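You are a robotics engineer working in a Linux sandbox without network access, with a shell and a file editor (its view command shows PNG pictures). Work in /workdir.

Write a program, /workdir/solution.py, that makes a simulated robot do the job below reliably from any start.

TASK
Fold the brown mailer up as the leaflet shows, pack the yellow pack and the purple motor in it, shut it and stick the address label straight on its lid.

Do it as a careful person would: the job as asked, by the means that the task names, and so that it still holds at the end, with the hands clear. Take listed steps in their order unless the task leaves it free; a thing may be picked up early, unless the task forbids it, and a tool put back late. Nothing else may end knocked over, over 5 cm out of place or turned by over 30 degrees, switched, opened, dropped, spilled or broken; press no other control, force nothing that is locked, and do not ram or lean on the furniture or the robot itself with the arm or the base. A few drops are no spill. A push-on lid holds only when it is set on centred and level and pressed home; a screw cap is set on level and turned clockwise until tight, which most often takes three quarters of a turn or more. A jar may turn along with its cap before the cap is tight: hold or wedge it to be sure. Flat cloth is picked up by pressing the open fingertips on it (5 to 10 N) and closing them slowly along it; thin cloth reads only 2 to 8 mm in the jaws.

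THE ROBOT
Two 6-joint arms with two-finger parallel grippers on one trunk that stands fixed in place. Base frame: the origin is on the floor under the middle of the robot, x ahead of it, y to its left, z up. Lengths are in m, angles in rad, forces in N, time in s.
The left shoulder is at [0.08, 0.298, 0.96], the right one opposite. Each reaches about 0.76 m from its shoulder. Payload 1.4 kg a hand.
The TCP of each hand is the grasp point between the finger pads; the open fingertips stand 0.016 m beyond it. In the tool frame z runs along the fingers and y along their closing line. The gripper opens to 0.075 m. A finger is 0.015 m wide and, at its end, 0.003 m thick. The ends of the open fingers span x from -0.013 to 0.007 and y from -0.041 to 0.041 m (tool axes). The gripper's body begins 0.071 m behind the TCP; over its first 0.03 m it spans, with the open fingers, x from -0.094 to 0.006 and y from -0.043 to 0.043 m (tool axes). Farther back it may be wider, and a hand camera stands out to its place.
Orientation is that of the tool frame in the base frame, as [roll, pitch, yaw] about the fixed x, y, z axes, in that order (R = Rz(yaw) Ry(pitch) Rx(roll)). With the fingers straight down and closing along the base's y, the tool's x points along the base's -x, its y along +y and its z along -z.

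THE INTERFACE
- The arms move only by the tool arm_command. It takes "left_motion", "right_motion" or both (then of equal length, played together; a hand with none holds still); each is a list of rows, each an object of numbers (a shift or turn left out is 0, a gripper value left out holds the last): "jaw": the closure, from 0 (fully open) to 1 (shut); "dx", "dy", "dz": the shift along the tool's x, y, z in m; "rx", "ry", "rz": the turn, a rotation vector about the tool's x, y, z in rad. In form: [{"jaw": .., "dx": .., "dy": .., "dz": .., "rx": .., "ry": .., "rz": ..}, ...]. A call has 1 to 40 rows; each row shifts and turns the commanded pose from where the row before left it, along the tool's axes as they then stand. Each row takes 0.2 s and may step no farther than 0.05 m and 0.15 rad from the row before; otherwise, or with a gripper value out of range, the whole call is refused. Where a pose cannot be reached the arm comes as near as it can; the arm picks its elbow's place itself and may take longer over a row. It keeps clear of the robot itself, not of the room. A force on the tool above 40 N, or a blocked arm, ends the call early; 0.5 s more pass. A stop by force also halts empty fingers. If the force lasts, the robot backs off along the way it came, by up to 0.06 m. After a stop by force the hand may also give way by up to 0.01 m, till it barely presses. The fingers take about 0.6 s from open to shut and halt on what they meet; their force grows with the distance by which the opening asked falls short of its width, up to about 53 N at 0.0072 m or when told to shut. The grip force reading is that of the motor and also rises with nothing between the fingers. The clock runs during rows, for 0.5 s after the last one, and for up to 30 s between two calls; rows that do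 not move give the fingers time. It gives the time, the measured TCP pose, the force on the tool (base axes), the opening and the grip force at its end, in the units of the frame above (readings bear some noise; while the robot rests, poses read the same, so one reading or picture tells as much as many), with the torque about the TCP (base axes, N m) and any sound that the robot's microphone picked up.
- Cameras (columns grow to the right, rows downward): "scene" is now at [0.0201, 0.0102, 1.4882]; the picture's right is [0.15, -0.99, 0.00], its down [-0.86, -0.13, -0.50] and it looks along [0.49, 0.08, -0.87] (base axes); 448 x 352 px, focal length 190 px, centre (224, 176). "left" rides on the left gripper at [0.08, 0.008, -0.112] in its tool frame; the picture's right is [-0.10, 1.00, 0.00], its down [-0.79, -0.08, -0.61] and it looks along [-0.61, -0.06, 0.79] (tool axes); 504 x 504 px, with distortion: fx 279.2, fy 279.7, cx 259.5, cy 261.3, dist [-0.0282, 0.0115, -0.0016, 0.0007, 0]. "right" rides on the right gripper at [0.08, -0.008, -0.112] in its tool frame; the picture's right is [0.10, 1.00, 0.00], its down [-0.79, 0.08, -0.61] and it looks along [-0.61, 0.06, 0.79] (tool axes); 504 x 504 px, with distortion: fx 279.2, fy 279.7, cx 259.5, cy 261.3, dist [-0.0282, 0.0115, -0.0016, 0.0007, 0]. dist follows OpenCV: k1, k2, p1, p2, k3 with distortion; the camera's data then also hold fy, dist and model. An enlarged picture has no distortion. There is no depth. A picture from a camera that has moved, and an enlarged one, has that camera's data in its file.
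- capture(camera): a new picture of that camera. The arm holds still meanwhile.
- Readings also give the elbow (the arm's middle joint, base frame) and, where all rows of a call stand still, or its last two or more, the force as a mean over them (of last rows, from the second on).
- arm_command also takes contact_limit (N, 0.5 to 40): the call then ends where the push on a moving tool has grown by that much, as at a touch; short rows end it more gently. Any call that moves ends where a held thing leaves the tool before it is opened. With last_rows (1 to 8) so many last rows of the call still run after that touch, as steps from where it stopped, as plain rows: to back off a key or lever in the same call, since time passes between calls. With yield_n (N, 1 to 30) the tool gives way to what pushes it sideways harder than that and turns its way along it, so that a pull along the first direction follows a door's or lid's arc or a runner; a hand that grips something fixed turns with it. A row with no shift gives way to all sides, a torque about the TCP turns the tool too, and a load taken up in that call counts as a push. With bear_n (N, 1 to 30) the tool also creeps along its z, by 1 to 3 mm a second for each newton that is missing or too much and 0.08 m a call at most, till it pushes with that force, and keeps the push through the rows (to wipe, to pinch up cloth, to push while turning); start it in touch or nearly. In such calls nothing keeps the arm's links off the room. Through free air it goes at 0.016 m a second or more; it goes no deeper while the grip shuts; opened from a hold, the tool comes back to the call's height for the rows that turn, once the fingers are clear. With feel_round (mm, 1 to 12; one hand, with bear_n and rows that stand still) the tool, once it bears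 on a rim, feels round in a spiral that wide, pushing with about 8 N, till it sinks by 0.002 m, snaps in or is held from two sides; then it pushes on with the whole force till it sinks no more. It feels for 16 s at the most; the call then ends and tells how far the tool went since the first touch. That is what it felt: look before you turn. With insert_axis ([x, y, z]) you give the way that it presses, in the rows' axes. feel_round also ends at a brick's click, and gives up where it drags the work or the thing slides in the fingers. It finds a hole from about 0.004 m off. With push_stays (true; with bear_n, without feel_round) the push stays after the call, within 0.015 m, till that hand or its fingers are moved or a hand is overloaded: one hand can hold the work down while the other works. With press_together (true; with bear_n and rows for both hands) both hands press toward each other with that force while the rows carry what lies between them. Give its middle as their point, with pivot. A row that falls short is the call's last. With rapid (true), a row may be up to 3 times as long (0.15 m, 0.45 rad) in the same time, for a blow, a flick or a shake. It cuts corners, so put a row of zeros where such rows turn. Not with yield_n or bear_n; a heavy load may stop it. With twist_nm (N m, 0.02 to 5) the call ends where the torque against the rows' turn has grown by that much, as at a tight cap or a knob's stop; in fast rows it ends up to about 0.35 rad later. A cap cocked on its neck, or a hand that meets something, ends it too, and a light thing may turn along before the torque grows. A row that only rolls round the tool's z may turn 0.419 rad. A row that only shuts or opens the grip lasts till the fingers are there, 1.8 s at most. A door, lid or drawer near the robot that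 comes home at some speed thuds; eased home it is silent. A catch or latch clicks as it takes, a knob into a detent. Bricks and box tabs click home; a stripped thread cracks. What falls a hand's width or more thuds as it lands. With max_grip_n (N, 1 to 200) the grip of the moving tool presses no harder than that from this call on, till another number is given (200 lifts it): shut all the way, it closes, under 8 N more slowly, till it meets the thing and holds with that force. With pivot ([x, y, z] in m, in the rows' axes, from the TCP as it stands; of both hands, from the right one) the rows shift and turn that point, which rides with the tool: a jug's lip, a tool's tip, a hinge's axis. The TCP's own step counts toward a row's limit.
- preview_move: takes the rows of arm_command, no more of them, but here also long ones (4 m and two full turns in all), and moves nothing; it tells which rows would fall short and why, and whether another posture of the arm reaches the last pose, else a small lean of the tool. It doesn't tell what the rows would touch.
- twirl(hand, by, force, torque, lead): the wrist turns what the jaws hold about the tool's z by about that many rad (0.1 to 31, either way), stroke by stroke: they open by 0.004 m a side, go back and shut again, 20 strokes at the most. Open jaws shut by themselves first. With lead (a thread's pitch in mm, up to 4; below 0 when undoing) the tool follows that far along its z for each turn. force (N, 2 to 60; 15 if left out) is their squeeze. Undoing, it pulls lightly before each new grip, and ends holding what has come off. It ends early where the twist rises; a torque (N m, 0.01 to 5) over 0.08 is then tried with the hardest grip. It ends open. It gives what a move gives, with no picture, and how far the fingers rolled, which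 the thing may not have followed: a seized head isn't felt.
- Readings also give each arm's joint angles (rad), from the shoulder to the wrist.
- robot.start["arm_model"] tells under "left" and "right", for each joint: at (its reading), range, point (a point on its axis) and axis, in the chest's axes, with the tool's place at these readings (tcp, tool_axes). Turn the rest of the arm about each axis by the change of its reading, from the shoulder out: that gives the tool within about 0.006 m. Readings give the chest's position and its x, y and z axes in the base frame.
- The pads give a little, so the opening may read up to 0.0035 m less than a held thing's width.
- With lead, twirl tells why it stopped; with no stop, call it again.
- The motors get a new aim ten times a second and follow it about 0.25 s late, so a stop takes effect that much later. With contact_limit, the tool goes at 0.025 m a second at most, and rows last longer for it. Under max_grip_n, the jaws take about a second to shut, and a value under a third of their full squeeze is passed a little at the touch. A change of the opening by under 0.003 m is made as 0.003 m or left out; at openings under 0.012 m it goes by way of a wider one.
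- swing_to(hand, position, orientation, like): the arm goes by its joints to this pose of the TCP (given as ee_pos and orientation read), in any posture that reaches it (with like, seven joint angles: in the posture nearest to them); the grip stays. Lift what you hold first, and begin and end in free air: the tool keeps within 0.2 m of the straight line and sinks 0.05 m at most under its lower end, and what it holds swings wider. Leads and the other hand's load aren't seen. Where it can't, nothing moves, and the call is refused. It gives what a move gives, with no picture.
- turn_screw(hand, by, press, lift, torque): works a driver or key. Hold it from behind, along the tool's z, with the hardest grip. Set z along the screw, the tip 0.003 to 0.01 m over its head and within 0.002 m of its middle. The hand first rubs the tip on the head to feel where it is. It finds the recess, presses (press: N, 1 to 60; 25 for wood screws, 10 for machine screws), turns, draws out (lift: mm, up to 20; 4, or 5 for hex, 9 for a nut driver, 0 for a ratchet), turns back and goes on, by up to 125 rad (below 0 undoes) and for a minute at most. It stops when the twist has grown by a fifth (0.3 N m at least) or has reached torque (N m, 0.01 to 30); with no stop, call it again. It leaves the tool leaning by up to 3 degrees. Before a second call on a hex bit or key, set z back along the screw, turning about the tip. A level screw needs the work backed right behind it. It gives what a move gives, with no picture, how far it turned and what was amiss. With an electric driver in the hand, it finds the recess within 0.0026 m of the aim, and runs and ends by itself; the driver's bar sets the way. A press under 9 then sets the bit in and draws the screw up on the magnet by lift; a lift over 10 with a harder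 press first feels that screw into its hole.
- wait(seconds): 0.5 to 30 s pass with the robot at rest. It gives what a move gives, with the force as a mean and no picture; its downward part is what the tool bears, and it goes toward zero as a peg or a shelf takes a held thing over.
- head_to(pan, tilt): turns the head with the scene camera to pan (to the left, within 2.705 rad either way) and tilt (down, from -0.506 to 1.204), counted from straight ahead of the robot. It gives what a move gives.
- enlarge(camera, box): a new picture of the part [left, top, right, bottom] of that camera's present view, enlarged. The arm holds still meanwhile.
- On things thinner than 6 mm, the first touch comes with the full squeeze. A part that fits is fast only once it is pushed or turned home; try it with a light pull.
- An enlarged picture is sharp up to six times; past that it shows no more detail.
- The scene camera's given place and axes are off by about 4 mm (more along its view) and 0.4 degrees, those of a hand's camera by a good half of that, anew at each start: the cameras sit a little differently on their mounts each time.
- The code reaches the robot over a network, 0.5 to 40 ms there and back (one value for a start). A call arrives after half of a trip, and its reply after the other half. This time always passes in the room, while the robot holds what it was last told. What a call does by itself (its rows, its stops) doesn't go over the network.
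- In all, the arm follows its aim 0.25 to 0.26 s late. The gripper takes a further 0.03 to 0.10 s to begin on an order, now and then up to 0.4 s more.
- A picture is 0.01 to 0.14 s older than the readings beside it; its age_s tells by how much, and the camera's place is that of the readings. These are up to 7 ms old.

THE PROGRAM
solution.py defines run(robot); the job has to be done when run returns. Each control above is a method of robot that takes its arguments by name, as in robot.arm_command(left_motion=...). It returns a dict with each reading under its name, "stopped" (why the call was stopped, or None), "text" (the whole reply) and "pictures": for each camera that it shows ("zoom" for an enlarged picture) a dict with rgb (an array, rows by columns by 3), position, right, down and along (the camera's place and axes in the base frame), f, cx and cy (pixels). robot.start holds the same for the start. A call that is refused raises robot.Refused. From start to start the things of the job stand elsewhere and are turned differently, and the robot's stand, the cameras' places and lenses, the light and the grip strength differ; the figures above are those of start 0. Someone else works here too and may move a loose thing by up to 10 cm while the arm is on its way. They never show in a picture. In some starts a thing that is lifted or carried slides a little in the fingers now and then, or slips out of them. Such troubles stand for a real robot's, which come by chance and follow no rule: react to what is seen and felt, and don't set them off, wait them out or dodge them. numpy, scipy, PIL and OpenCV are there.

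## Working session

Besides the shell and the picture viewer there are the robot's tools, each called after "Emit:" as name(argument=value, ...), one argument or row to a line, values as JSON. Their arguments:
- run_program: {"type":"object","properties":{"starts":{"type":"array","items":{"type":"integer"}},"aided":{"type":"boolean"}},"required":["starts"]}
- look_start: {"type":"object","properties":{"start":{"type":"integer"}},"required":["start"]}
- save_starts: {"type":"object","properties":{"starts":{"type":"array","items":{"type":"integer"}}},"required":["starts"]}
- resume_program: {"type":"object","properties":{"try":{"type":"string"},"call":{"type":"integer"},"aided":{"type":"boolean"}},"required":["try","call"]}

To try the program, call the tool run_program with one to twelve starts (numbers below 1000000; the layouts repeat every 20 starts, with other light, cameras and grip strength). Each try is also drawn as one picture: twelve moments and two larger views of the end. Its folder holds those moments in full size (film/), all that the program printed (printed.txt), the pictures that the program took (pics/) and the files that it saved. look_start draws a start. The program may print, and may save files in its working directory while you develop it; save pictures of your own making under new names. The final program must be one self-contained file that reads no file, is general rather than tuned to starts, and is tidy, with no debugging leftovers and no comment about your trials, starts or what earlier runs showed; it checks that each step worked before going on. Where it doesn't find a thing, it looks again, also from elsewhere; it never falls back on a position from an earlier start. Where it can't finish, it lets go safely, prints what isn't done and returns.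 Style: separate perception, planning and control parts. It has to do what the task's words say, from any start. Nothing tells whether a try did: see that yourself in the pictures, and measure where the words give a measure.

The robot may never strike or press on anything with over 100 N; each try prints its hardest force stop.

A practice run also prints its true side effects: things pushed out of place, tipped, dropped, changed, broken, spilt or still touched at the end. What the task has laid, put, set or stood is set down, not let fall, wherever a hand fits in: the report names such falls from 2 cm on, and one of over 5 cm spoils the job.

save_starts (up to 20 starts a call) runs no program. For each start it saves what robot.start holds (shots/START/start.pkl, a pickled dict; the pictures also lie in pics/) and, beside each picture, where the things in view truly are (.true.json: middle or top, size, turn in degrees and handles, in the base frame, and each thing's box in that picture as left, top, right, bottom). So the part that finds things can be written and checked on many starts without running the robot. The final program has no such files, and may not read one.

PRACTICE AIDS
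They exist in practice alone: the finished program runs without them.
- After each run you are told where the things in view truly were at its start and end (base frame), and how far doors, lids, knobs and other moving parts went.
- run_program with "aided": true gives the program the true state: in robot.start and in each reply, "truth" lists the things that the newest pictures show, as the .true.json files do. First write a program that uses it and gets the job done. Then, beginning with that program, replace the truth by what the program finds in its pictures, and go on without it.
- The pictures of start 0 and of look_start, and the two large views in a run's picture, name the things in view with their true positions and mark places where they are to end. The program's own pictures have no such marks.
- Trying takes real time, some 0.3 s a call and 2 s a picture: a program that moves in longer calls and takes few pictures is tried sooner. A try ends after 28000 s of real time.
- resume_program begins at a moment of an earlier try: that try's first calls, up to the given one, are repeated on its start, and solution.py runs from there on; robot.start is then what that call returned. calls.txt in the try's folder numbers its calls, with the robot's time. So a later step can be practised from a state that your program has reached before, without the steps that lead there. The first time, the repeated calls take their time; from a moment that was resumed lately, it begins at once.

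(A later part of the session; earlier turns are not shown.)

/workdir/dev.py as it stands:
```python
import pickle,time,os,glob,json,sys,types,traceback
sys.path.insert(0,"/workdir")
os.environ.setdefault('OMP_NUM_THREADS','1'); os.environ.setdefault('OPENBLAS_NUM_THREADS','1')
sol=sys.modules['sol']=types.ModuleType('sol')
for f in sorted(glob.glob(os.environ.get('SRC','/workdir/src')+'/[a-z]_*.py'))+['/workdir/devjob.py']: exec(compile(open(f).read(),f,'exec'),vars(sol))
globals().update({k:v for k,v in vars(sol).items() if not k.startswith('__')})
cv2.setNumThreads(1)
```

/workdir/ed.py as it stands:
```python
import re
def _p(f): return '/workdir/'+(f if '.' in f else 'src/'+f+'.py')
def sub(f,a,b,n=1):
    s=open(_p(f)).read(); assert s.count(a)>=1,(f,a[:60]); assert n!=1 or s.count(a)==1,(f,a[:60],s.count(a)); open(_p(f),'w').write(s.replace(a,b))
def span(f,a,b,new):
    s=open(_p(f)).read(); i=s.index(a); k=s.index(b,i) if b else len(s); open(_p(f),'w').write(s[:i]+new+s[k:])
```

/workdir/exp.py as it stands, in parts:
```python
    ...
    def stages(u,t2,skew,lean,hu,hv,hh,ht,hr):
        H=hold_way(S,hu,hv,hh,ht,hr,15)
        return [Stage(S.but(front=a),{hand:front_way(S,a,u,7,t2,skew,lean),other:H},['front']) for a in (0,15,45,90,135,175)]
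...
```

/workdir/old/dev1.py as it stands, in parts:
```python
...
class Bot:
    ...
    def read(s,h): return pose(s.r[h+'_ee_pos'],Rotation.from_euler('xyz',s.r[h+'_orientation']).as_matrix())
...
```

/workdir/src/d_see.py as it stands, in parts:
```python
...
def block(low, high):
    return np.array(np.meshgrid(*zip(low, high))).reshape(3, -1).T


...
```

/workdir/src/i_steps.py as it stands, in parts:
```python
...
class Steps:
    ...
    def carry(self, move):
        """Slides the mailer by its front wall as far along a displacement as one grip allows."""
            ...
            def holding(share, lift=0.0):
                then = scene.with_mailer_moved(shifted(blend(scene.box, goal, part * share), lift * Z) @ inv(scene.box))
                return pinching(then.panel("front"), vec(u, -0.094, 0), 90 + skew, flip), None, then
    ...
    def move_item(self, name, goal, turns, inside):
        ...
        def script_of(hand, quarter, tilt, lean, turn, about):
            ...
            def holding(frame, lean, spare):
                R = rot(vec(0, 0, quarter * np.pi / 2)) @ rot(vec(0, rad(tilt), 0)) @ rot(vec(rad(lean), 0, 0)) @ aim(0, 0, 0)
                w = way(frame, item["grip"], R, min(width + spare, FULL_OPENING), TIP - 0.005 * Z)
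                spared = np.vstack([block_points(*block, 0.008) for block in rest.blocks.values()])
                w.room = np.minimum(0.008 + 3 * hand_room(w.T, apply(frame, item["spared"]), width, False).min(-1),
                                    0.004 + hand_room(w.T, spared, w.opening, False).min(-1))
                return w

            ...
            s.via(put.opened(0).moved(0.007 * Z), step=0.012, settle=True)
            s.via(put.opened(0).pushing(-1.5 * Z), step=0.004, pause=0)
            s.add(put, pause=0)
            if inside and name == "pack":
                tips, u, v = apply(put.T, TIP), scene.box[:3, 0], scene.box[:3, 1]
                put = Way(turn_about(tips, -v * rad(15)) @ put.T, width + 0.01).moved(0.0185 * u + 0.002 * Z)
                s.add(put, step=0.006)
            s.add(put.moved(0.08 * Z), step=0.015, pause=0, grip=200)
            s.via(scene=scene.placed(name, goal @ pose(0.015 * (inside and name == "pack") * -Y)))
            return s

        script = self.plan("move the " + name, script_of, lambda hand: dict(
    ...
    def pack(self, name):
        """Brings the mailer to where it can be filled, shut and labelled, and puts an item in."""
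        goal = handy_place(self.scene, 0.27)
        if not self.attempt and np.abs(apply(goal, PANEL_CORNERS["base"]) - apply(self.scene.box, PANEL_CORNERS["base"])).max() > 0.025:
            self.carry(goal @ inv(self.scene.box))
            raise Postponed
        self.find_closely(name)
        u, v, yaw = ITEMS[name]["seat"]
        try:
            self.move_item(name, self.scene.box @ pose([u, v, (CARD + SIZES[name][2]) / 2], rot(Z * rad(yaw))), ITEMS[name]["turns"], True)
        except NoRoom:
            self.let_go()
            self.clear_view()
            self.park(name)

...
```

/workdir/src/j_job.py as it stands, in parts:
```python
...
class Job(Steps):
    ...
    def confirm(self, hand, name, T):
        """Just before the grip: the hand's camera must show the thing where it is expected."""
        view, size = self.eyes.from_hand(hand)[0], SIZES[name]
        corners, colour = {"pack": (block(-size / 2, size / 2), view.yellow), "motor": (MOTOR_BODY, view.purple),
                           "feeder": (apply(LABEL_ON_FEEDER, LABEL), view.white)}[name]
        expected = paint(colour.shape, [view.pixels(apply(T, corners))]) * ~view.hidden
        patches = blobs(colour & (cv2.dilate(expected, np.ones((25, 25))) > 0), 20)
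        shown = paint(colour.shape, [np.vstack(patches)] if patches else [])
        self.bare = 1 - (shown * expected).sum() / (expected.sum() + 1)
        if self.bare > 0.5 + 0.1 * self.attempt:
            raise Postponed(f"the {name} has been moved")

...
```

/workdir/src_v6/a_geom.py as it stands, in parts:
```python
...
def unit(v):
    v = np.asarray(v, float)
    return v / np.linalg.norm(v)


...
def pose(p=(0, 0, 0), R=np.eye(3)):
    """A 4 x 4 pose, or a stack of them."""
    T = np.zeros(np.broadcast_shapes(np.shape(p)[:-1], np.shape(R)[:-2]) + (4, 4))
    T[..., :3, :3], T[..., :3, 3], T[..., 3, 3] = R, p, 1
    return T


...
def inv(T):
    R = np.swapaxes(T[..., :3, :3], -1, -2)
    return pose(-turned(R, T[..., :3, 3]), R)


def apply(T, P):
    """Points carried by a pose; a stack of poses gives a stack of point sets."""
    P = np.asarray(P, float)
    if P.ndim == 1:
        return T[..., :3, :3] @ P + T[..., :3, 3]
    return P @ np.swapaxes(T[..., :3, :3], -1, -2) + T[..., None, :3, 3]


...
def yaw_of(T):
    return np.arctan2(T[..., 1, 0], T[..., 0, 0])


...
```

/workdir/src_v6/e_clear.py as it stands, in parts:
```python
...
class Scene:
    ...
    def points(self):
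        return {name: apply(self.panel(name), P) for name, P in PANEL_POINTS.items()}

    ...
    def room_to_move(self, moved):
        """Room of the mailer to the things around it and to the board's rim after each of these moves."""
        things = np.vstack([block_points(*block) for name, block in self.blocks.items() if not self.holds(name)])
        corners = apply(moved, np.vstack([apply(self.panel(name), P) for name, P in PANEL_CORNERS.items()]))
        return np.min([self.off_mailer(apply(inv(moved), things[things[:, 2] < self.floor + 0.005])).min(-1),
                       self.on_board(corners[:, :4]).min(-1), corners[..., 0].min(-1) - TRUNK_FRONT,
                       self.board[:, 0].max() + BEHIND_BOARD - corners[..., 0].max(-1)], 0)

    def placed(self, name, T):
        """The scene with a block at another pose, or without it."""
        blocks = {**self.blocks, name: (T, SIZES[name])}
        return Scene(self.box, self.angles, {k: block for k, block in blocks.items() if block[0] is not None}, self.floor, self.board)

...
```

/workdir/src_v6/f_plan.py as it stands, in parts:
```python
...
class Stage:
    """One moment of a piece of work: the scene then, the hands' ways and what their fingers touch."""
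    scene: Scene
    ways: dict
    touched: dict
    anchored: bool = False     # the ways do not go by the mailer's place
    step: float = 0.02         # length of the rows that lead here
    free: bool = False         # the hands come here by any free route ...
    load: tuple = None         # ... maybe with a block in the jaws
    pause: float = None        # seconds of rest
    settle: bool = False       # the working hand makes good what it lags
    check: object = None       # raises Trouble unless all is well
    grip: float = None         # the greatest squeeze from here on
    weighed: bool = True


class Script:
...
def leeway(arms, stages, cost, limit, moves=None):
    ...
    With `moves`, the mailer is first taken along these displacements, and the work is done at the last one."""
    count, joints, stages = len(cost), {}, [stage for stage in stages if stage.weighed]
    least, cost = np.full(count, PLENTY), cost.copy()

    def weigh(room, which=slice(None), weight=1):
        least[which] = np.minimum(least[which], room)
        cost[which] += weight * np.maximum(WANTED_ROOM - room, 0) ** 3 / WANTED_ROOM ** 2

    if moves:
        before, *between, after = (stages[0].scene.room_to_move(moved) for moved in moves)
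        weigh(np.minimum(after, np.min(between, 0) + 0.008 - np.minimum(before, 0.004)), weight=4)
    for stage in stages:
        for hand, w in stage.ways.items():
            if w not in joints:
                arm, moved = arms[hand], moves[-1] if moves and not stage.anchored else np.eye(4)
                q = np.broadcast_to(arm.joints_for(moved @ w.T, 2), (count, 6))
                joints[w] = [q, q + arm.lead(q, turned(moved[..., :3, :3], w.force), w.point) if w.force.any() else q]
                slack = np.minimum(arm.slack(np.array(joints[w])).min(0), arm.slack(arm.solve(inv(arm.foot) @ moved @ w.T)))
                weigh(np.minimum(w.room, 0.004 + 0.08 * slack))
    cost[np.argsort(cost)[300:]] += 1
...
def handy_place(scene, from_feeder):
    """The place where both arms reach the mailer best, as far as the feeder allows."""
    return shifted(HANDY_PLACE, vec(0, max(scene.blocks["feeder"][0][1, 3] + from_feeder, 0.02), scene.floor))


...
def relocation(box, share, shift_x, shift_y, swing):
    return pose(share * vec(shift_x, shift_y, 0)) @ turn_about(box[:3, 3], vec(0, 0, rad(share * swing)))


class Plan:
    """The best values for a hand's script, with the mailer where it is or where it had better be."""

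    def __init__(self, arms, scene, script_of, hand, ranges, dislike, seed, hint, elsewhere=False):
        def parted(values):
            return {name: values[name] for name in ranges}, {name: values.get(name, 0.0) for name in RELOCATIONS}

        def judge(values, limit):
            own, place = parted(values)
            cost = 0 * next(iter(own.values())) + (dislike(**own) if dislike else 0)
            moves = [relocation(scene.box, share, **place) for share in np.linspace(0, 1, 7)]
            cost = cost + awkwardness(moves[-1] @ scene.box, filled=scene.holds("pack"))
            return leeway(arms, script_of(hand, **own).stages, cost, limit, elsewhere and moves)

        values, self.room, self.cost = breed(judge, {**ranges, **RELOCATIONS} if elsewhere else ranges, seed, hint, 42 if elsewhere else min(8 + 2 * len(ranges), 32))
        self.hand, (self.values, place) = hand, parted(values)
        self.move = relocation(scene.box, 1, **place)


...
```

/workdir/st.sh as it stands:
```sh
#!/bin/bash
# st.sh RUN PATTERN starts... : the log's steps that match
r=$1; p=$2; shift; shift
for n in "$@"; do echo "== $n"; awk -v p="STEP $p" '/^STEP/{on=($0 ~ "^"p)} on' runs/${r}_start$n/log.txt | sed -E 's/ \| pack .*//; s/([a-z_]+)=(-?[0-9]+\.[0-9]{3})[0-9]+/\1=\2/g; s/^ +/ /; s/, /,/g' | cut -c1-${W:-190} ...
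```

View /workdir/v/a.png

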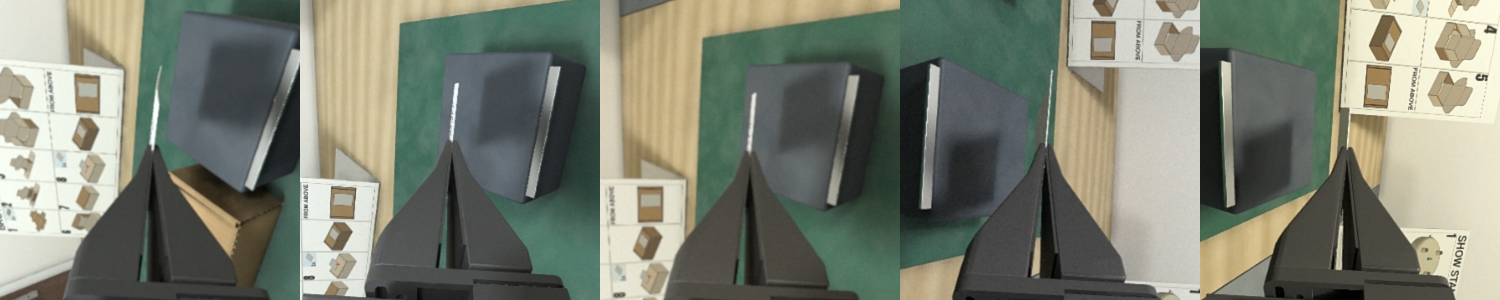

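```bash
cd /workdir && python - <<'E'
from ed import *
sub('f_plan','''    if moves:
        before, *between, after = (stages[0].scene.room_to_move(moved) for moved in moves)
        weigh(np.minimum(after, np.min(between, 0) + 0.008 - np.minimum(before, 0.004)), weight=4)
''','''    if moves:
        weigh(stages[0].scene.room_on_the_way(moves), weight=4)
''')
sub('e_clear','''    def placed(self, name, T):
''','''    def room_on_the_way(self, moves):
        """The same along a series of moves, which may begin in a tight spot."""
        before, *between, after = map(self.room_to_move, moves)
        return np.minimum(after, np.min(between, 0) + 0.008 - np.minimum(before, 0.004))

    def placed(self, name, T):
''')
sub('f_plan','''class Plan:
''','''def making_way(scene, name, lookouts, berth):
    """The move that brings the mailer as near to its handy place as leaves a berth round the lines from an item to
    the lookouts; None where that would gain little."""
    goal, corners = handy_place(scene, 0.27), PANEL_CORNERS["base"]
    x, y = np.c_[[0, 0], (goal - scene.box)[:2, 3:] + np.mgrid[-0.08:0.11:0.02, -0.14:0.19:0.02].reshape(2, -1)]
    swing = np.degrees(yaw_of(inv(scene.box) @ goal)) * (np.arange(len(x)) > 0)
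    moves = [relocation(scene.box, share, x, y, swing) for share in np.linspace(0, 1, 9)]
    cost = 0.3 * np.abs(apply(moves[-1] @ scene.box, corners) - apply(goal, corners)).max((1, 2))
    cost[1:] += 6 * np.maximum(0.008 - scene.room_on_the_way(moves), 0)[1:]
    if name in scene.blocks:
        item, card = scene.blocks[name][0][:3, 3], np.vstack(list(scene.points.values()))
        lines = np.vstack([np.linspace(item, item + 0.3 * unit(lookout - item), 12) for lookout in lookouts])
        cost += [2 * max(berth - cdist(P, card).min(), 0) for P in apply(inv(moves[-1]), lines)]
    return moves[-1][np.argmin(cost)] if cost.min() < cost[0] - 0.008 else None


class Plan:
''')
sub('i_steps','''        goal = handy_place(self.scene, 0.27)
        if not self.attempt and np.abs(apply(goal, PANEL_CORNERS["base"]) - apply(self.scene.box, PANEL_CORNERS["base"])).max() > 0.025:
            self.carry(goal @ inv(self.scene.box))
            raise Postponed
''','''        move = making_way(self.scene, name, (self.eyes.whole.T[:3, 3], self.arms["left"].base + 0.6 * Z), 0.055 + 0.025 * self.attempt)
        if move is not None and self.relocations[name, self.attempt] < 2:
            self.relocations[name, self.attempt] += 1
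            with suppress(NoRoom):
                self.carry(move)
                raise Postponed
''')
sub('i_steps','''            s.via(scene=scene.placed(name, goal @ pose(0.015 * (inside and name == "pack") * -Y)))
''','''            s.via(scene=scene.placed(name, goal @ pose(0.015 * (inside and name == "pack") * -Y)))
            s.add(holding(start, lean, 0), None, rest, step=None)
''')
sub('j_job','"pack": (block(-size / 2, size / 2), view.yellow),','"pack": (block(-size / 2, size / 2), view.yellow | (view.card > 0.5)),')
sub('f_plan','step: float = 0.02         # length of the rows that lead here','step: float = 0.02         # length of the rows that lead here; None where the stage only has to leave room')
E
grep -n "class .*Trouble\|class Trouble\|class Postponed" -A2 src/a_geom.py; cat replan.py
cat > t13.py <<'E'
from it import *
for d in sorted(sum([glob.glob(f'runs/{r}_*') for r in sys.argv[1:]],[])):
    L=open(d+'/log.txt').read()
    for name,att,c in re.findall(r'STEP pack (\w+) try (\d) call (\d+)',L)[:5]:
        j=pickle.load(open(glob.glob(d+'/mark_%03d_*'%int(c))[0],'rb')); t=time.time()
        m=making_way(j.scene,name,(j.eyes.whole.T[:3,3],j.arms['left'].base+.6*Z),.055+.025*int(att))
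        f=lambda T:'%.0f %.0f %.0f'%(*T[:2,3]*1e3,deg(yaw_of(T)))
        g=handy_place(j.scene,.27); end=j.scene.box if m is None else m@j.scene.box
        if np.abs(end-g)[:2,3].max()>.026 or (m is not None and name=='motor'): print(d[5:],name,att,'box',f(j.scene.box),'item',f(j.scene.blocks[name][0]),'->',m is not None and f(end),'handy',f(g),'%.1fs'%(time.time()-t))
E
python t13.py 085 086 | head -40
```

```text
20:class Trouble(Exception):
21-    """A step did not go as planned."""
22-
--
24:class NoRoom(Trouble):
25-    """The arms have no way to do a step as things stand."""
26-
--
28:class Postponed(Trouble):
29-    """Something else was done first, or has changed; the step has to be planned anew."""
30-
exec(open('/workdir/dev.py').read())
import re
os.environ['DRY']='1'
def marks(run,pat,starts):
    for n in starts:
        L=open(f'/workdir/runs/{run}_start{n}/log.txt').read().split('STEP ')
        for s in L[1:]:
            if re.match(pat,s) and 'move the mailer' not in s:
                c=int(re.search(r'call (\d+)',s)[1]); yield n,c,pickle.load(open(glob.glob(f'/workdir/runs/{run}_start{n}/mark_{c:03d}_*')[0],'rb'))
def replan(j,elsewhere=False):
    out=[]
    def plan(what,script_of,ranges_of,dislike=None,hands=HANDS,movable=True):
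        ps=[Plan(j.arms,j.scene,script_of,h,ranges_of(h),dislike,0,None,elsewhere) for h in hands]; p=min(ps,key=lambda p:p.cost); p.script=script_of(p.hand,**p.values); out.append(p); raise Stop
    j.plan=plan; j.find_closely=lambda n:None
    try: getattr(j,j.key[0])(*j.key[1])
    except Stop: return out[0]
if __name__=='__main__':
    for n,c,j in marks(sys.argv[1],sys.argv[2],sys.argv[3:]):
        p=replan(j,'ELSE' in os.environ); print(n,c,*j.key[1],p.hand,fmt({k.replace('last_','l').replace('first_','f'):v for k,v in p.values.items() if 'hold' not in k}),'room %.0f cost %.0f'%(p.room*1e3,p.cost*1e3),flush=True)
085_start30026 pack 0 box 425 134 -80 item 546 200 175 -> 400 -20 -90 handy 420 20 -90 0.1s
085_start30026 pack 0 box 419 24 -90 item 544 199 -2 -> 400 -20 -90 handy 420 20 -90 0.1s
085_start8198 pack 0 box 427 69 -79 item 662 128 134 -> 400 -20 -90 handy 420 20 -90 0.1s
085_start8198 pack 0 box 422 23 -90 item 660 126 126 -> 400 -40 -90 handy 420 20 -90 0.1s
086_start40001 pack 0 box 423 59 -81 item 561 147 58 -> 480 -40 -90 handy 420 20 -90 0.1s
086_start40001 pack 0 box 419 23 -89 item 561 147 58 -> 480 -40 -90 handy 420 20 -90 0.1s
086_start40001 pack 1 box 418 24 -89 item 561 147 58 -> 500 -60 -90 handy 420 20 -90 0.1s
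086_start40001 pack 2 box 418 24 -89 item 561 147 58 -> 520 -80 -90 handy 420 20 -90 0.1s
086_start40001 pack 3 box 418 24 -89 item 561 147 58 -> 500 -120 -90 handy 420 20 -90 0.1s
086_start40245 pack 2 box 421 25 -91 item 386 191 53 -> 400 -20 -90 handy 420 20 -90 0.1s
086_start40245 motor 0 box 421 25 -92 item 646 183 -152 -> 400 -0 -90 handy 420 20 -90 0.1s
086_start41100 pack 2 box 423 22 -90 item 403 129 7 -> 480 -60 -90 handy 420 20 -90 0.1s
086_start41100 pack 2 box 420 31 -87 item 403 137 5 -> 460 -60 -90 handy 420 20 -90 0.1s
```

```bash
cd /workdir && W=170 ./st.sh 086 'begin' 40245 | head -60; W=400 ./st.sh 086 'roll_side L' 40245 | grep -B3 -A2 "TROUBLE" | cut -c1-330
```

```text
== 40245
STEP begin try 0 call 62 t=95
 plan raise the front wall left scoop_u=0.001 tilt=7.37 u=-0.028 flip=-0.582 skew=-18.4 hold_u=0.001 hold_v=0.105 hold_heading=194 hold_tilt=40.9 room 6 cost 30 13s 
 3 c65 l o60 e[0,-3,-1] F[1,0,0] r o60 e[-2,-2,-4] F[0,0,21] | 478 4 -107.0
 5 c66 l o60 e[-4,6,-5] F[-2,1,6] r o60 e[-2,-2,-4] F[1,0,21] | 478 4 -107.0
 8 c67 l o61 e[2,3,-5] F[-9,4,4] r o60 e[-4,0,-4] F[2,0,20] | 478 4 -107.0
 14 c68 l o60 e[49,-14,3] F[-3,2,0] r o60 e[-4,0,-4] F[0,0,21] | 478 4 -107.0
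 18 c69 l o60 e[0,2,-6] F[1,-1,3] r o60 e[-4,0,-4] F[2,1,18] | 478 4 -107.0
 20 c70 l o60 e[2,1,-7] F[-3,1,-4] r o60 e[-4,0,-4] F[1,-1,19] | 478 4 -107.0
 26 c71 l o40 e[19,-1,-9] F[-4,1,-1] r o60 e[-4,0,-4] F[1,0,19] | 478 4 -107.0
 27 c72 l o20 e[0,-1,-4] F[0,-1,1] r o60 e[-2,-2,-3] F[0,0,16] | 478 4 -107.0
 28 c74 l o0 e[0,-2,-4] F[1,0,0] r o60 e[-2,-2,-3] F[0,0,16] | 478 4 -107.0
 TROUBLE Trouble the jaws missed the front wall
 look p84 479 7 -106.4 
STEP begin try 1 call 85 t=149
 plan raise the front wall left scoop_u=0.001 tilt=7 u=-0.028 flip=-0.192 skew=-19.1 hold_u=0.001 hold_v=0.081 hold_heading=198 hold_tilt=43.1 room 7 cost 29 10s 
 3 c88 l o60 e[1,-3,1] F[-1,0,0] r o60 e[-4,-2,-4] F[2,1,20] | 478 4 -107.0
 5 c89 l o60 e[-4,5,-5] F[0,0,6] r o60 e[-3,-2,-4] F[0,1,19] | 478 4 -107.0
 8 c90 l o60 e[3,-2,-5] F[-7,3,3] r o60 e[-7,1,-6] F[4,1,20] | 478 4 -107.0
 14 c91 l o60 e[50,-16,5] F[-1,2,0] r o60 e[-6,0,-6] F[1,0,20] | 478 4 -107.0
 18 c92 l o60 e[0,3,-5] F[0,0,1] r o60 e[-6,0,-6] F[1,1,19] | 478 4 -107.0
 20 c93 l o60 e[3,0,-6] F[-7,2,-6] r o60 e[-6,0,-6] F[1,0,20] | 478 4 -107.0
 26 c94 l o40 e[20,-2,-6] F[0,-1,0] r o60 e[-6,0,-6] F[0,0,21] | 478 4 -107.0
 27 c95 l o20 e[0,0,-3] F[-1,0,0] r o60 e[-3,-3,-3] F[0,1,15] | 478 4 -107.0
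 28 c97 l o0 e[0,-1,-4] F[0,0,0] r o60 e[-3,-3,-3] F[-1,0,15] | 478 4 -107.0
 TROUBLE Trouble the jaws missed the front wall
 look p107 479 7 -106.4 
STEP begin try 2 call 108 t=200
 plan raise the front wall left scoop_u=-0.000 tilt=8.04 u=-0.028 flip=-0.45 skew=-19.2 hold_u=-0.000 hold_v=0.096 hold_heading=178 hold_tilt=39.7 room 6 cost 29 12s 
 3 c111 l o60 e[0,-1,3] F[1,0,0] r o60 e[-4,-2,-5] F[0,1,19] | 479 4 -107.0
 5 c112 l o60 e[-5,8,-6] F[0,1,6] r o60 e[-4,-1,-5] F[0,1,17] | 479 4 -107.0
 8 c113 l o61 e[3,1,-5] F[-7,2,5] r o60 e[-6,0,-7] F[2,0,18] | 479 4 -107.0
 14 c114 l o60 e[49,-16,4] F[2,-1,-1] r o60 e[-7,1,-6] F[2,0,18] | 479 4 -107.0
 18 c115 l o60 e[-1,3,-7] F[0,1,4] r o60 e[-7,1,-6] F[2,0,18] | 479 4 -107.0
 20 c116 l o61 e[2,0,-7] F[-5,0,-4] r o60 e[-7,1,-6] F[2,0,19] | 479 4 -107.0
 26 c117 l o40 e[20,-1,-6] F[-4,2,0] r o60 e[-7,1,-6] F[2,0,20] | 479 4 -107.0
 27 c118 l o20 e[-1,-1,-4] F[-3,1,0] r o60 e[-3,-4,-5] F[-3,-2,16] | 479 4 -107.0
 28 c120 l o0 e[-1,-1,-4] F[-2,1,0] r o60 e[-4,-3,-5] F[0,-1,15] | 479 4 -107.0
 TROUBLE Trouble the jaws missed the front wall
 look p130 479 8 -106.3 feL=4 
STEP begin try 3 call 131 t=254
 plan raise the front wall left scoop_u=0.007 tilt=7.15 u=0.029 flip=-0.158 skew=-19.1 hold_u=0.007 hold_v=0.106 hold_heading=184 hold_tilt=43.2 room 8 cost 28 12s 
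 3 c134 l o60 e[0,-1,2] F[0,1,2] r o60 e[-4,-3,-6] F[0,0,20] | 478 4 -107.0
 5 c135 l o60 e[-4,8,-4] F[-2,1,7] r o60 e[-4,-3,-6] F[1,0,19] | 478 4 -107.0
 8 c136 l o61 e[5,3,-5] F[-7,3,4] r o60 e[-6,0,-7] F[3,0,20] | 479 4 -107.0
 14 c137 l o60 e[48,-15,4] F[0,0,0] r o60 e[-7,0,-7] F[2,0,20] | 478 4 -107.0
 18 c138 l o60 e[-3,4,-6] F[1,0,2] r o60 e[-7,0,-7] F[3,0,20] | 478 4 -107.0
 20 c139 l o61 e[3,2,-5] F[-7,2,0] r o60 e[-7,0,-7] F[3,0,19] | 478 4 -107.0
 26 c140 l o40 e[6,2,-6] F[-4,2,0] r o60 e[-6,0,-7] F[2,0,19] | 479 5 -107.0 tip=51 front=7 back=51
 27 c141 l o20 e[-7,8,-8] F[-2,1,0] r o60 e[-3,-4,-4] F[2,1,16] | 479 4 -107.0 tip=58 front=6 back=56
 28 c143 l o2 e[0,5,-5] F[0,1,-1] r o60 e[-4,-3,-4] F[1,1,15] | 479 4 -107.0 tip=57 front=24 back=54
 29 c145 l o2 e[8,4,-2] F[-1,0,-1] r o60 e[-4,-3,-4] F[1,0,16] | 479 4 -106.0 tip=82 front=9 back=79
 32 c146 l o2 e[6,4,-4] F[1,0,1] r o60 e[-4,0,-7] F[0,1,-1] | 479 4 -106.0 tip=58 front=17 back=58
 37 c149 l o2 e[-1,5,-7] F[-1,1,2] r o20 e[0,-1,-1] F[0,0,1] | 477 5 -106.0 front=94 back=37
 40 c150 l o50 e[0,0,-5] F[0,-1,0] r o20 e[0,-1,-1] F[0,0,0] | 480 4 -105.0 front=50 back=37
 look p152 479 7 -105.1 front=51 back=38 feL=4 
 23 c283 l o30 e[0,2,-1] F[-1,1,0] r o2 e[-2,-1,-2] F[0,0,14] | 472 23 -87.0 front=88 back=88 feL=89 beL=89 outerL=90 topL=81 innerL=98 feR=95 beR=88
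 24 c284 l o30 e[-1,2,-3] F[2,0,-1] r o2 e[-2,-1,-2] F[0,-1,15] | 472 23 -87.0 front=89 back=89 feL=89 beL=89 outerL=90 topL=81 innerL=98 feR=95 beR=88
 TEXT 285 arm_command ['right hand out of reach,approached as far as the arm can: row 4 (row 4: the arm would meet the other arm; short by 0.014 m and 0.035 rad)']
 TROUBLE Trouble a pose is out of reach
 TEXT 288 arm_command ['right hand out of reach,approached as far as the arm can: row 1 (row 1: the arm would meet the other arm; short by 0.009 m and 0.017 rad)']
 TEXT 289 arm_command ['right hand out of reach,approached as far as the arm can: row 1 (row 1: the arm would meet the other arm; short by 0.016 m and 0.017 rad)']
```

```bash
cd /workdir && cat solution.py && cat build.py && wc -l src/*.py && cat devjob.py | head -150
```

```text
exec(open('/workdir/dev.py').read())
Job.stop=staticmethod(lambda j,key: j.attempt>=4 or j.hands.reading['t']>2300)
_next=Job.next_step
def mislay(s,name):
    old=ITEMS[name]['span']; ITEMS[name]['span']=old+(0.012 if name=='pack' else -0.013)
    try: s.nudge(name)
    finally: ITEMS[name]['span']=old; s.done.add('mis'+name)
Job.mislay=mislay
def next_step(s):
    n=_next(s)
    if n and Job.kind==0 and n[0].__name__=='fold_wing':
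        for name in ITEMS:
            if 'mis'+name not in s.done: return s.mislay,(name,),()
    return n
Job.next_step=next_step
_note=Job.note
def note(s,stage):
    _note(s,stage)
    if s.key[0]=='stick_label' and stage is s.script.stages[6]: s.eyes.zoom(s.hands.pose('right')[None,:3,3],0.13); s.eyes.from_hand('right'); log('  inhand p%d'%s.hands.n)
Job.note=note
def run(robot):
    Job.kind=int(robot.start['pictures']['scene']['rgb'].sum())%3; log('kind',Job.kind)
    dev_run(robot)
"""concatenates src into one file, without the development hooks"""
import glob,re,sys
s=''.join(open(f).read() for f in sorted(glob.glob('/workdir/src/[a-z]_*.py')))
s=re.sub(r'\n *self\.(note|starting)\(.*\)(?=\n)','',s)
s=re.sub(r'self\.chosen\(what, (.*), elsewhere\)',r'\1',s)
s=s.replace('self.bare','bare')
s=re.sub(r'self\.noticed\(trouble\)','report(trouble)',s) if 'def report' in s else re.sub(r'\n *self\.noticed\(.*\)(?=\n)','',s)
compile(s,'x','exec'); open(sys.argv[1] if len(sys.argv)>1 else '/workdir/final.py','w').write(s); print(len(s.split('\n')),'lines')
   148 src/a_geom.py
   123 src/b_arm.py
    63 src/c_box.py
   369 src/d_see.py
   221 src/e_clear.py
   256 src/f_plan.py
   104 src/g_moves.py
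   239 src/h_ctrl.py
   807 src/i_steps.py
   284 src/j_job.py
  2614 total
import pickle,time,os,glob,json,sys,traceback
np.set_printoptions(precision=4,suppress=True,linewidth=200)
deg=np.degrees
def cached_arms(n):
    st=pickle.load(open(f'/workdir/shots/{n}/start.pkl','rb')); A={h:Arm(st,h) for h in HANDS}
    return st,A
def from_truth(truth,S=None):
    S=Scene(np.eye(4),{},{},0.7505) if S is None else S.but()
    for t in truth or []:
        nm=t['name']
        if nm=='brown mailer': S.box=pose([t['centre'][0],t['centre'][1],0.7505],rot(Z*rad(t['yaw']))); S.tilt=t['tilt']; S.z=t['centre'][2]; S.box=pose(t['centre'],S.box[:3,:3]@rot(-X*rad(t['tilt']))) if t['tilt']>1 else S.box
        elif nm in('yellow pack','purple motor'): S.blocks[nm.split()[1]]=(pose(t['centre'],rot(Z*rad(t['yaw']))),np.array(t['size']))
        elif nm=='address label' and 'feeder' not in S.blocks: S.blocks['feeder']=(pose([t['centre'][0]+0.031,t['centre'][1],0.787],rot(-Z*np.pi/2)),SIZES['feeder'])
        elif 'now' in t and nm.startswith('brown mailer'):
            w=nm.split()[2:]; sd={'left':'L','right':'R'}.get(w[0],''); n=' '.join(w[1:] if sd else w)
            S.angles[{'front wall':'front','back wall':'back','tuck flap':'tuck','outer wall':'outer','wall top':'top','inner wall':'inner','lid wing':'wing'}.get(n,n).replace(' ','_')+sd]=t['now']
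    T={t['name'][13:]:t for t in truth or [] if 'pivot' in t and t['name'].startswith('brown mailer')}; B=inv(S.box)
    def axis_angle(part):
        for sd,sg in (('left',1),('right',-1)):
            if sd+' '+part in T: a=sg*B[:3,:3]@T[sd+' '+part]['axis']; return a
    a=axis_angle('back ear')
    if 'back wall' not in T and a is not None: S.angles['back']=deg(np.arctan2(a[2],a[1]))
    a=axis_angle('front ear')
    if 'front wall' not in T and a is not None: S.angles['front']=deg(np.arctan2(-a[2],a[1]))
    a=axis_angle('lid wing')
    if 'lid' not in T and a is not None: S.angles['lid']=(deg(np.arctan2(a[2],a[1]))-S.angles['back']+90)%360-90
    for sd,sg in (('left',-1),('right',1)):
        tag=sd[0].upper()
        if sd+' outer wall' not in T and sd+' wall top' in T: p=apply(B,T[sd+' wall top']['pivot']); S.angles['outer'+tag]=deg(np.arctan2(p[2],sg*p[0]-0.083))
    return S
def true_state(truth):
    """state vector with nan for what the truth leaves out"""
    S=from_truth(truth,Scene(np.eye(4)*np.nan,dict.fromkeys(HINGES,np.nan),{},0.7505))
    w=[t for t in truth if 'lid wing' in t['name']]
    if w and np.isnan(S.angles['back']):
        B=inv(S.box); a=B[:3,:3]@w[0]['axis']*(1 if 'left' in w[0]['name'] else -1); p=apply(B,w[0]['pivot'])-BACK_CREASE-0.0497*unit(a); tot=deg(np.arctan2(a[2],a[1]))%360
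        b=deg(np.arctan2(p[2],p[1])); tot-=360*(tot>300)
        if abs(b-tot)<4: p=apply(B,w[0]['pivot'])-BACK_CREASE; b=tot=deg(np.arctan2(p[2],p[1]))
        S.angles.update(back=b,lid=tot-b)
    return state_of(S)
def start_scene(n):
    S=None
    for f in glob.glob(f'/workdir/shots/{n}/pics/*.true.json'):
        d=json.load(open(f)); S=from_truth(d if isinstance(d,list) else d.get('things',d),S)
    f=S.blocks['feeder'][0][:3,3]; S.board=np.array([f[0]-0.031+0.072,f[1]+0.315,.7505])+np.array([[-.21,-.43,0],[.21,-.43,0],[.21,.43,0],[-.21,.43,0]])
    return S
def fmt(d): return ' '.join('%s=%.3g'%kv for kv in d.items())
def log(*a):
    if 'DRY' in os.environ: print(*a)
    else:
        with open('log.txt','a') as f: print(*a,file=f)
_Hands=Hands
class Hands(_Hands):
    n=0; truth=None; unsure=set()
    def call(s,c,**a):
        r=_Hands.call(s,c,**a); s.n+=1; s.truth=r.get('truth',s.truth)
        odd=[l for l in r['text'].split('\n') if l and not l.startswith(('t:','left_','right_','chest','head','truth','stops so far','left joints allow','right joints allow'))]
        if odd and c in('arm_command','wait'): log('   TEXT',s.n,c,str(odd)[:250])
        if c in('enlarge','capture') and 'DRY' not in os.environ:
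            p=dict(next(iter(r['pictures'].values()))); p['rgb']=cv2.imencode('.png',p['rgb'])[1]
            pickle.dump((p,{k:v for k,v in s.reading.items() if k not in('pictures','truth')},s.truth,a),open('p_%03d.pkl'%s.n,'wb'))
        return r
    def __getstate__(s): return {**{k:v for k,v in vars(s).items() if k!='robot'},'reading':{k:v for k,v in s.reading.items() if k!='pictures'}}
def load_pic(f):
    p,reading,truth,a=pickle.load(open(f,'rb')); p['rgb']=cv2.imdecode(p['rgb'],1); return p,reading,truth,a
Eyes.__getstate__=lambda s:{**vars(s),'whole':slim(s.whole)}
def slim(v):
    w=View.__new__(View); vars(w).update({k:x for k,x in vars(v).items() if np.size(x)<100}); return w
_route=route
def route(*a,**k):
    t=time.process_time(); r=_route(*a,**k)
    if time.process_time()-t>1 or r is None: log('   route',a[0].hand,r and len(r),'%.1fs'%(time.process_time()-t))
    return r
def short(n): return n.replace('front_ear','fe').replace('back_ear','be')
def brief(x,t=None):
    o=['%.0f %.0f %.1f'%(x[0]*1e3,x[1]*1e3,x[2])]
    for k in range(3,len(STATE)):
        bad=t is not None and abs(x[k]-t[k])>(2.5 if STATE[k] in('back','front','lid') else 6)
        if abs(x[k])>4 or bad: o.append('%s=%.0f'%(short(STATE[k]),x[k])+('(!%.0f)'%t[k] if bad else ''))
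    return ' '.join(o)
class Stop(BaseException): pass
_Job=Job
class Job(_Job):
    stop=staticmethod(lambda j,key:False); film=(); label_grip={}; W=np.eye(4); key=('',()); cpu=0
    def chosen(s,what,p,elsewhere):
        log('  plan',what,p.hand,fmt(p.values),'room %.0f cost %.0f'%(p.room*1e3,p.cost*1e3),'%.0fs'%(time.process_time()-s.cpu),'ELSEWHERE '+brief(state_of(s.scene.but(p.move@s.scene.box)))[:16] if elsewhere else ''); s.cpu=time.process_time(); return p
    def noticed(s,t): log('  TROUBLE',type(t).__name__,t)
    def starting(s,key):
        s.key=key; s.cpu=time.process_time(); log('STEP',key[0],*key[1],'try',s.attempt,'call',s.hands.n,'t=%.0f'%s.hands.reading['t'])
        pickle.dump(s,open('mark_%03d_%.2f.pkl'%(s.hands.n,s.hands.reading['t']),'wb'))
        if Job.stop(s,key): raise Stop
    trace=()
    def perform(s,script):
        if s.key[0] in Job.trace:
            for st in script.stages[1:]:
                if st.step and st.pause is None and st.weighed and not st.free: st.pause=0
        _Job.perform(s,script)
    def truly(s):
        return true_state(s.hands.truth) if s.hands.truth else None
    def note(s,stage):
        h=s.hands; k=next((k for k,x in enumerate(s.script.stages) if x is stage),stage)
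        if s.key[0] in Job.film: s.view_mailer()
        t=s.truly()
        log('    ',k,'c%d'%h.n,*['%s o%.0f e%s F%s'%(a[0],h.opening(a)*1e3,np.int32((h.miss(a)*1e3).round()).tolist(),np.int32(np.round(h.reading[a+'_wrist_force'])).tolist()) for a in s.script.ways],'|',brief(t) if t is not None else '')
    def things(s):
        S=from_truth(s.hands.truth); o=[]
        for n,(T,_) in s.scene.blocks.items():
            B=inv(s.scene.box) if s.scene.holds(n) else np.eye(4); o.append('%s%s %.0f %.0f %.0f'%(n,'IN'*int(s.scene.holds(n)),*(B@T)[:2,3]*1e3,deg(yaw_of(B@T))))
            if n in S.blocks: e=(s.W@T-S.blocks[n][0])[:2,3]*1e3; o.append('(%.0f %.0f %.0f)'%(*e,(deg(yaw_of(s.W@T@inv(S.blocks[n][0])))+90)%(180 if n=='pack' else 360)-90))
        return ' '.join(o)
    def survey(s):
        _Job.survey(s)
        if s.hands.truth: s.W=from_truth(s.hands.truth).box@inv(s.scene.box)
    def calibrate(s,hand):
        ok=_Job.calibrate(s,hand); x=s.arms[hand].errors; log('cal',hand,ok,deg(x[:6]).round(1),(x[6:9]*1e3).round(),(x[12:15]*1e3).round()); return ok
    def view_mailer(s):
        v=_Job.view_mailer(s); s.seen=s.truly(); s.pic=s.hands.n; return v
    def look(s,worked=(),or_else=()):
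        if 'DRY' not in os.environ: s.clear_view(); pickle.dump((s.scene,s.doubts(worked),*or_else),open('before_%03d.pkl'%(s.hands.n+1),'wb'))
        _Job.look(s,worked,or_else); t=s.seen; x=state_of(s.scene); e='' if t is None else (state_of(s.scene.but(s.W@s.scene.box))-t)[:3]*[1e3,1e3,1]
        log('  look p%d'%s.pic,brief(x,t),'ERR %s'%e.round() if len(e) and abs(e).max()>2.5 else '','|',s.things())
        if s.label is not None: L=inv(s.scene.box)@s.label; log('  label',(L[:3,3]*1e3).round(),'%.1f'%deg(yaw_of(L)))
    def find_closely(s,name): _Job.find_closely(s,name); log('  close p%d'%s.hands.n,s.things())
    def check_unmoved(s):
        try: _Job.check_unmoved(s)
        finally:
            if s.bare>.005: log('  bare %.3f p%d'%(s.bare,s.hands.n))
    def confirm(s,*a):
        try: _Job.confirm(s,*a)
        finally: log('  confirm %.2f p%d'%(s.bare,s.hands.n))
    def __getstate__(s): return {**vars(s),'script':None}
Scene.__getstate__=lambda s:{k:v for k,v in vars(s).items() if k in('box','angles','blocks','floor','board')}
def dev_run(robot,first=None):
    j=None
    try:
        if robot.start['t']>0:
            js=[pickle.load(open(f,'rb')) for f in sorted(glob.glob('/workdir/runs/0[7-9][0-9]_*/mark_*.pkl')+glob.glob('/workdir/runs/1*/mark_*.pkl'),reverse=True) if -0.01<robot.start['t']-float(f.split('_')[-1][:-4])<12 and f>'/workdir/runs/076']
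            j=min(js,key=lambda j:round(sum(np.abs(np.array(j.hands.reading[h+'_ee_pos'])-robot.start[h+'_ee_pos']).sum() for h in HANDS),3)); j.hands.robot=robot
            if first: first(j)
        else: j=Job(robot); j.prepare()
        j.work(); end='DONE'
    except Stop: end='STOP'
    except Trouble as e: end='GAVE UP %s'%e
    except Exception: log(traceback.format_exc()); end='EXC'
    log(end,j.key,'t=%.0f cpu=%.0f'%(j.hands.reading['t'],time.process_time())); print(end,j.key)
```

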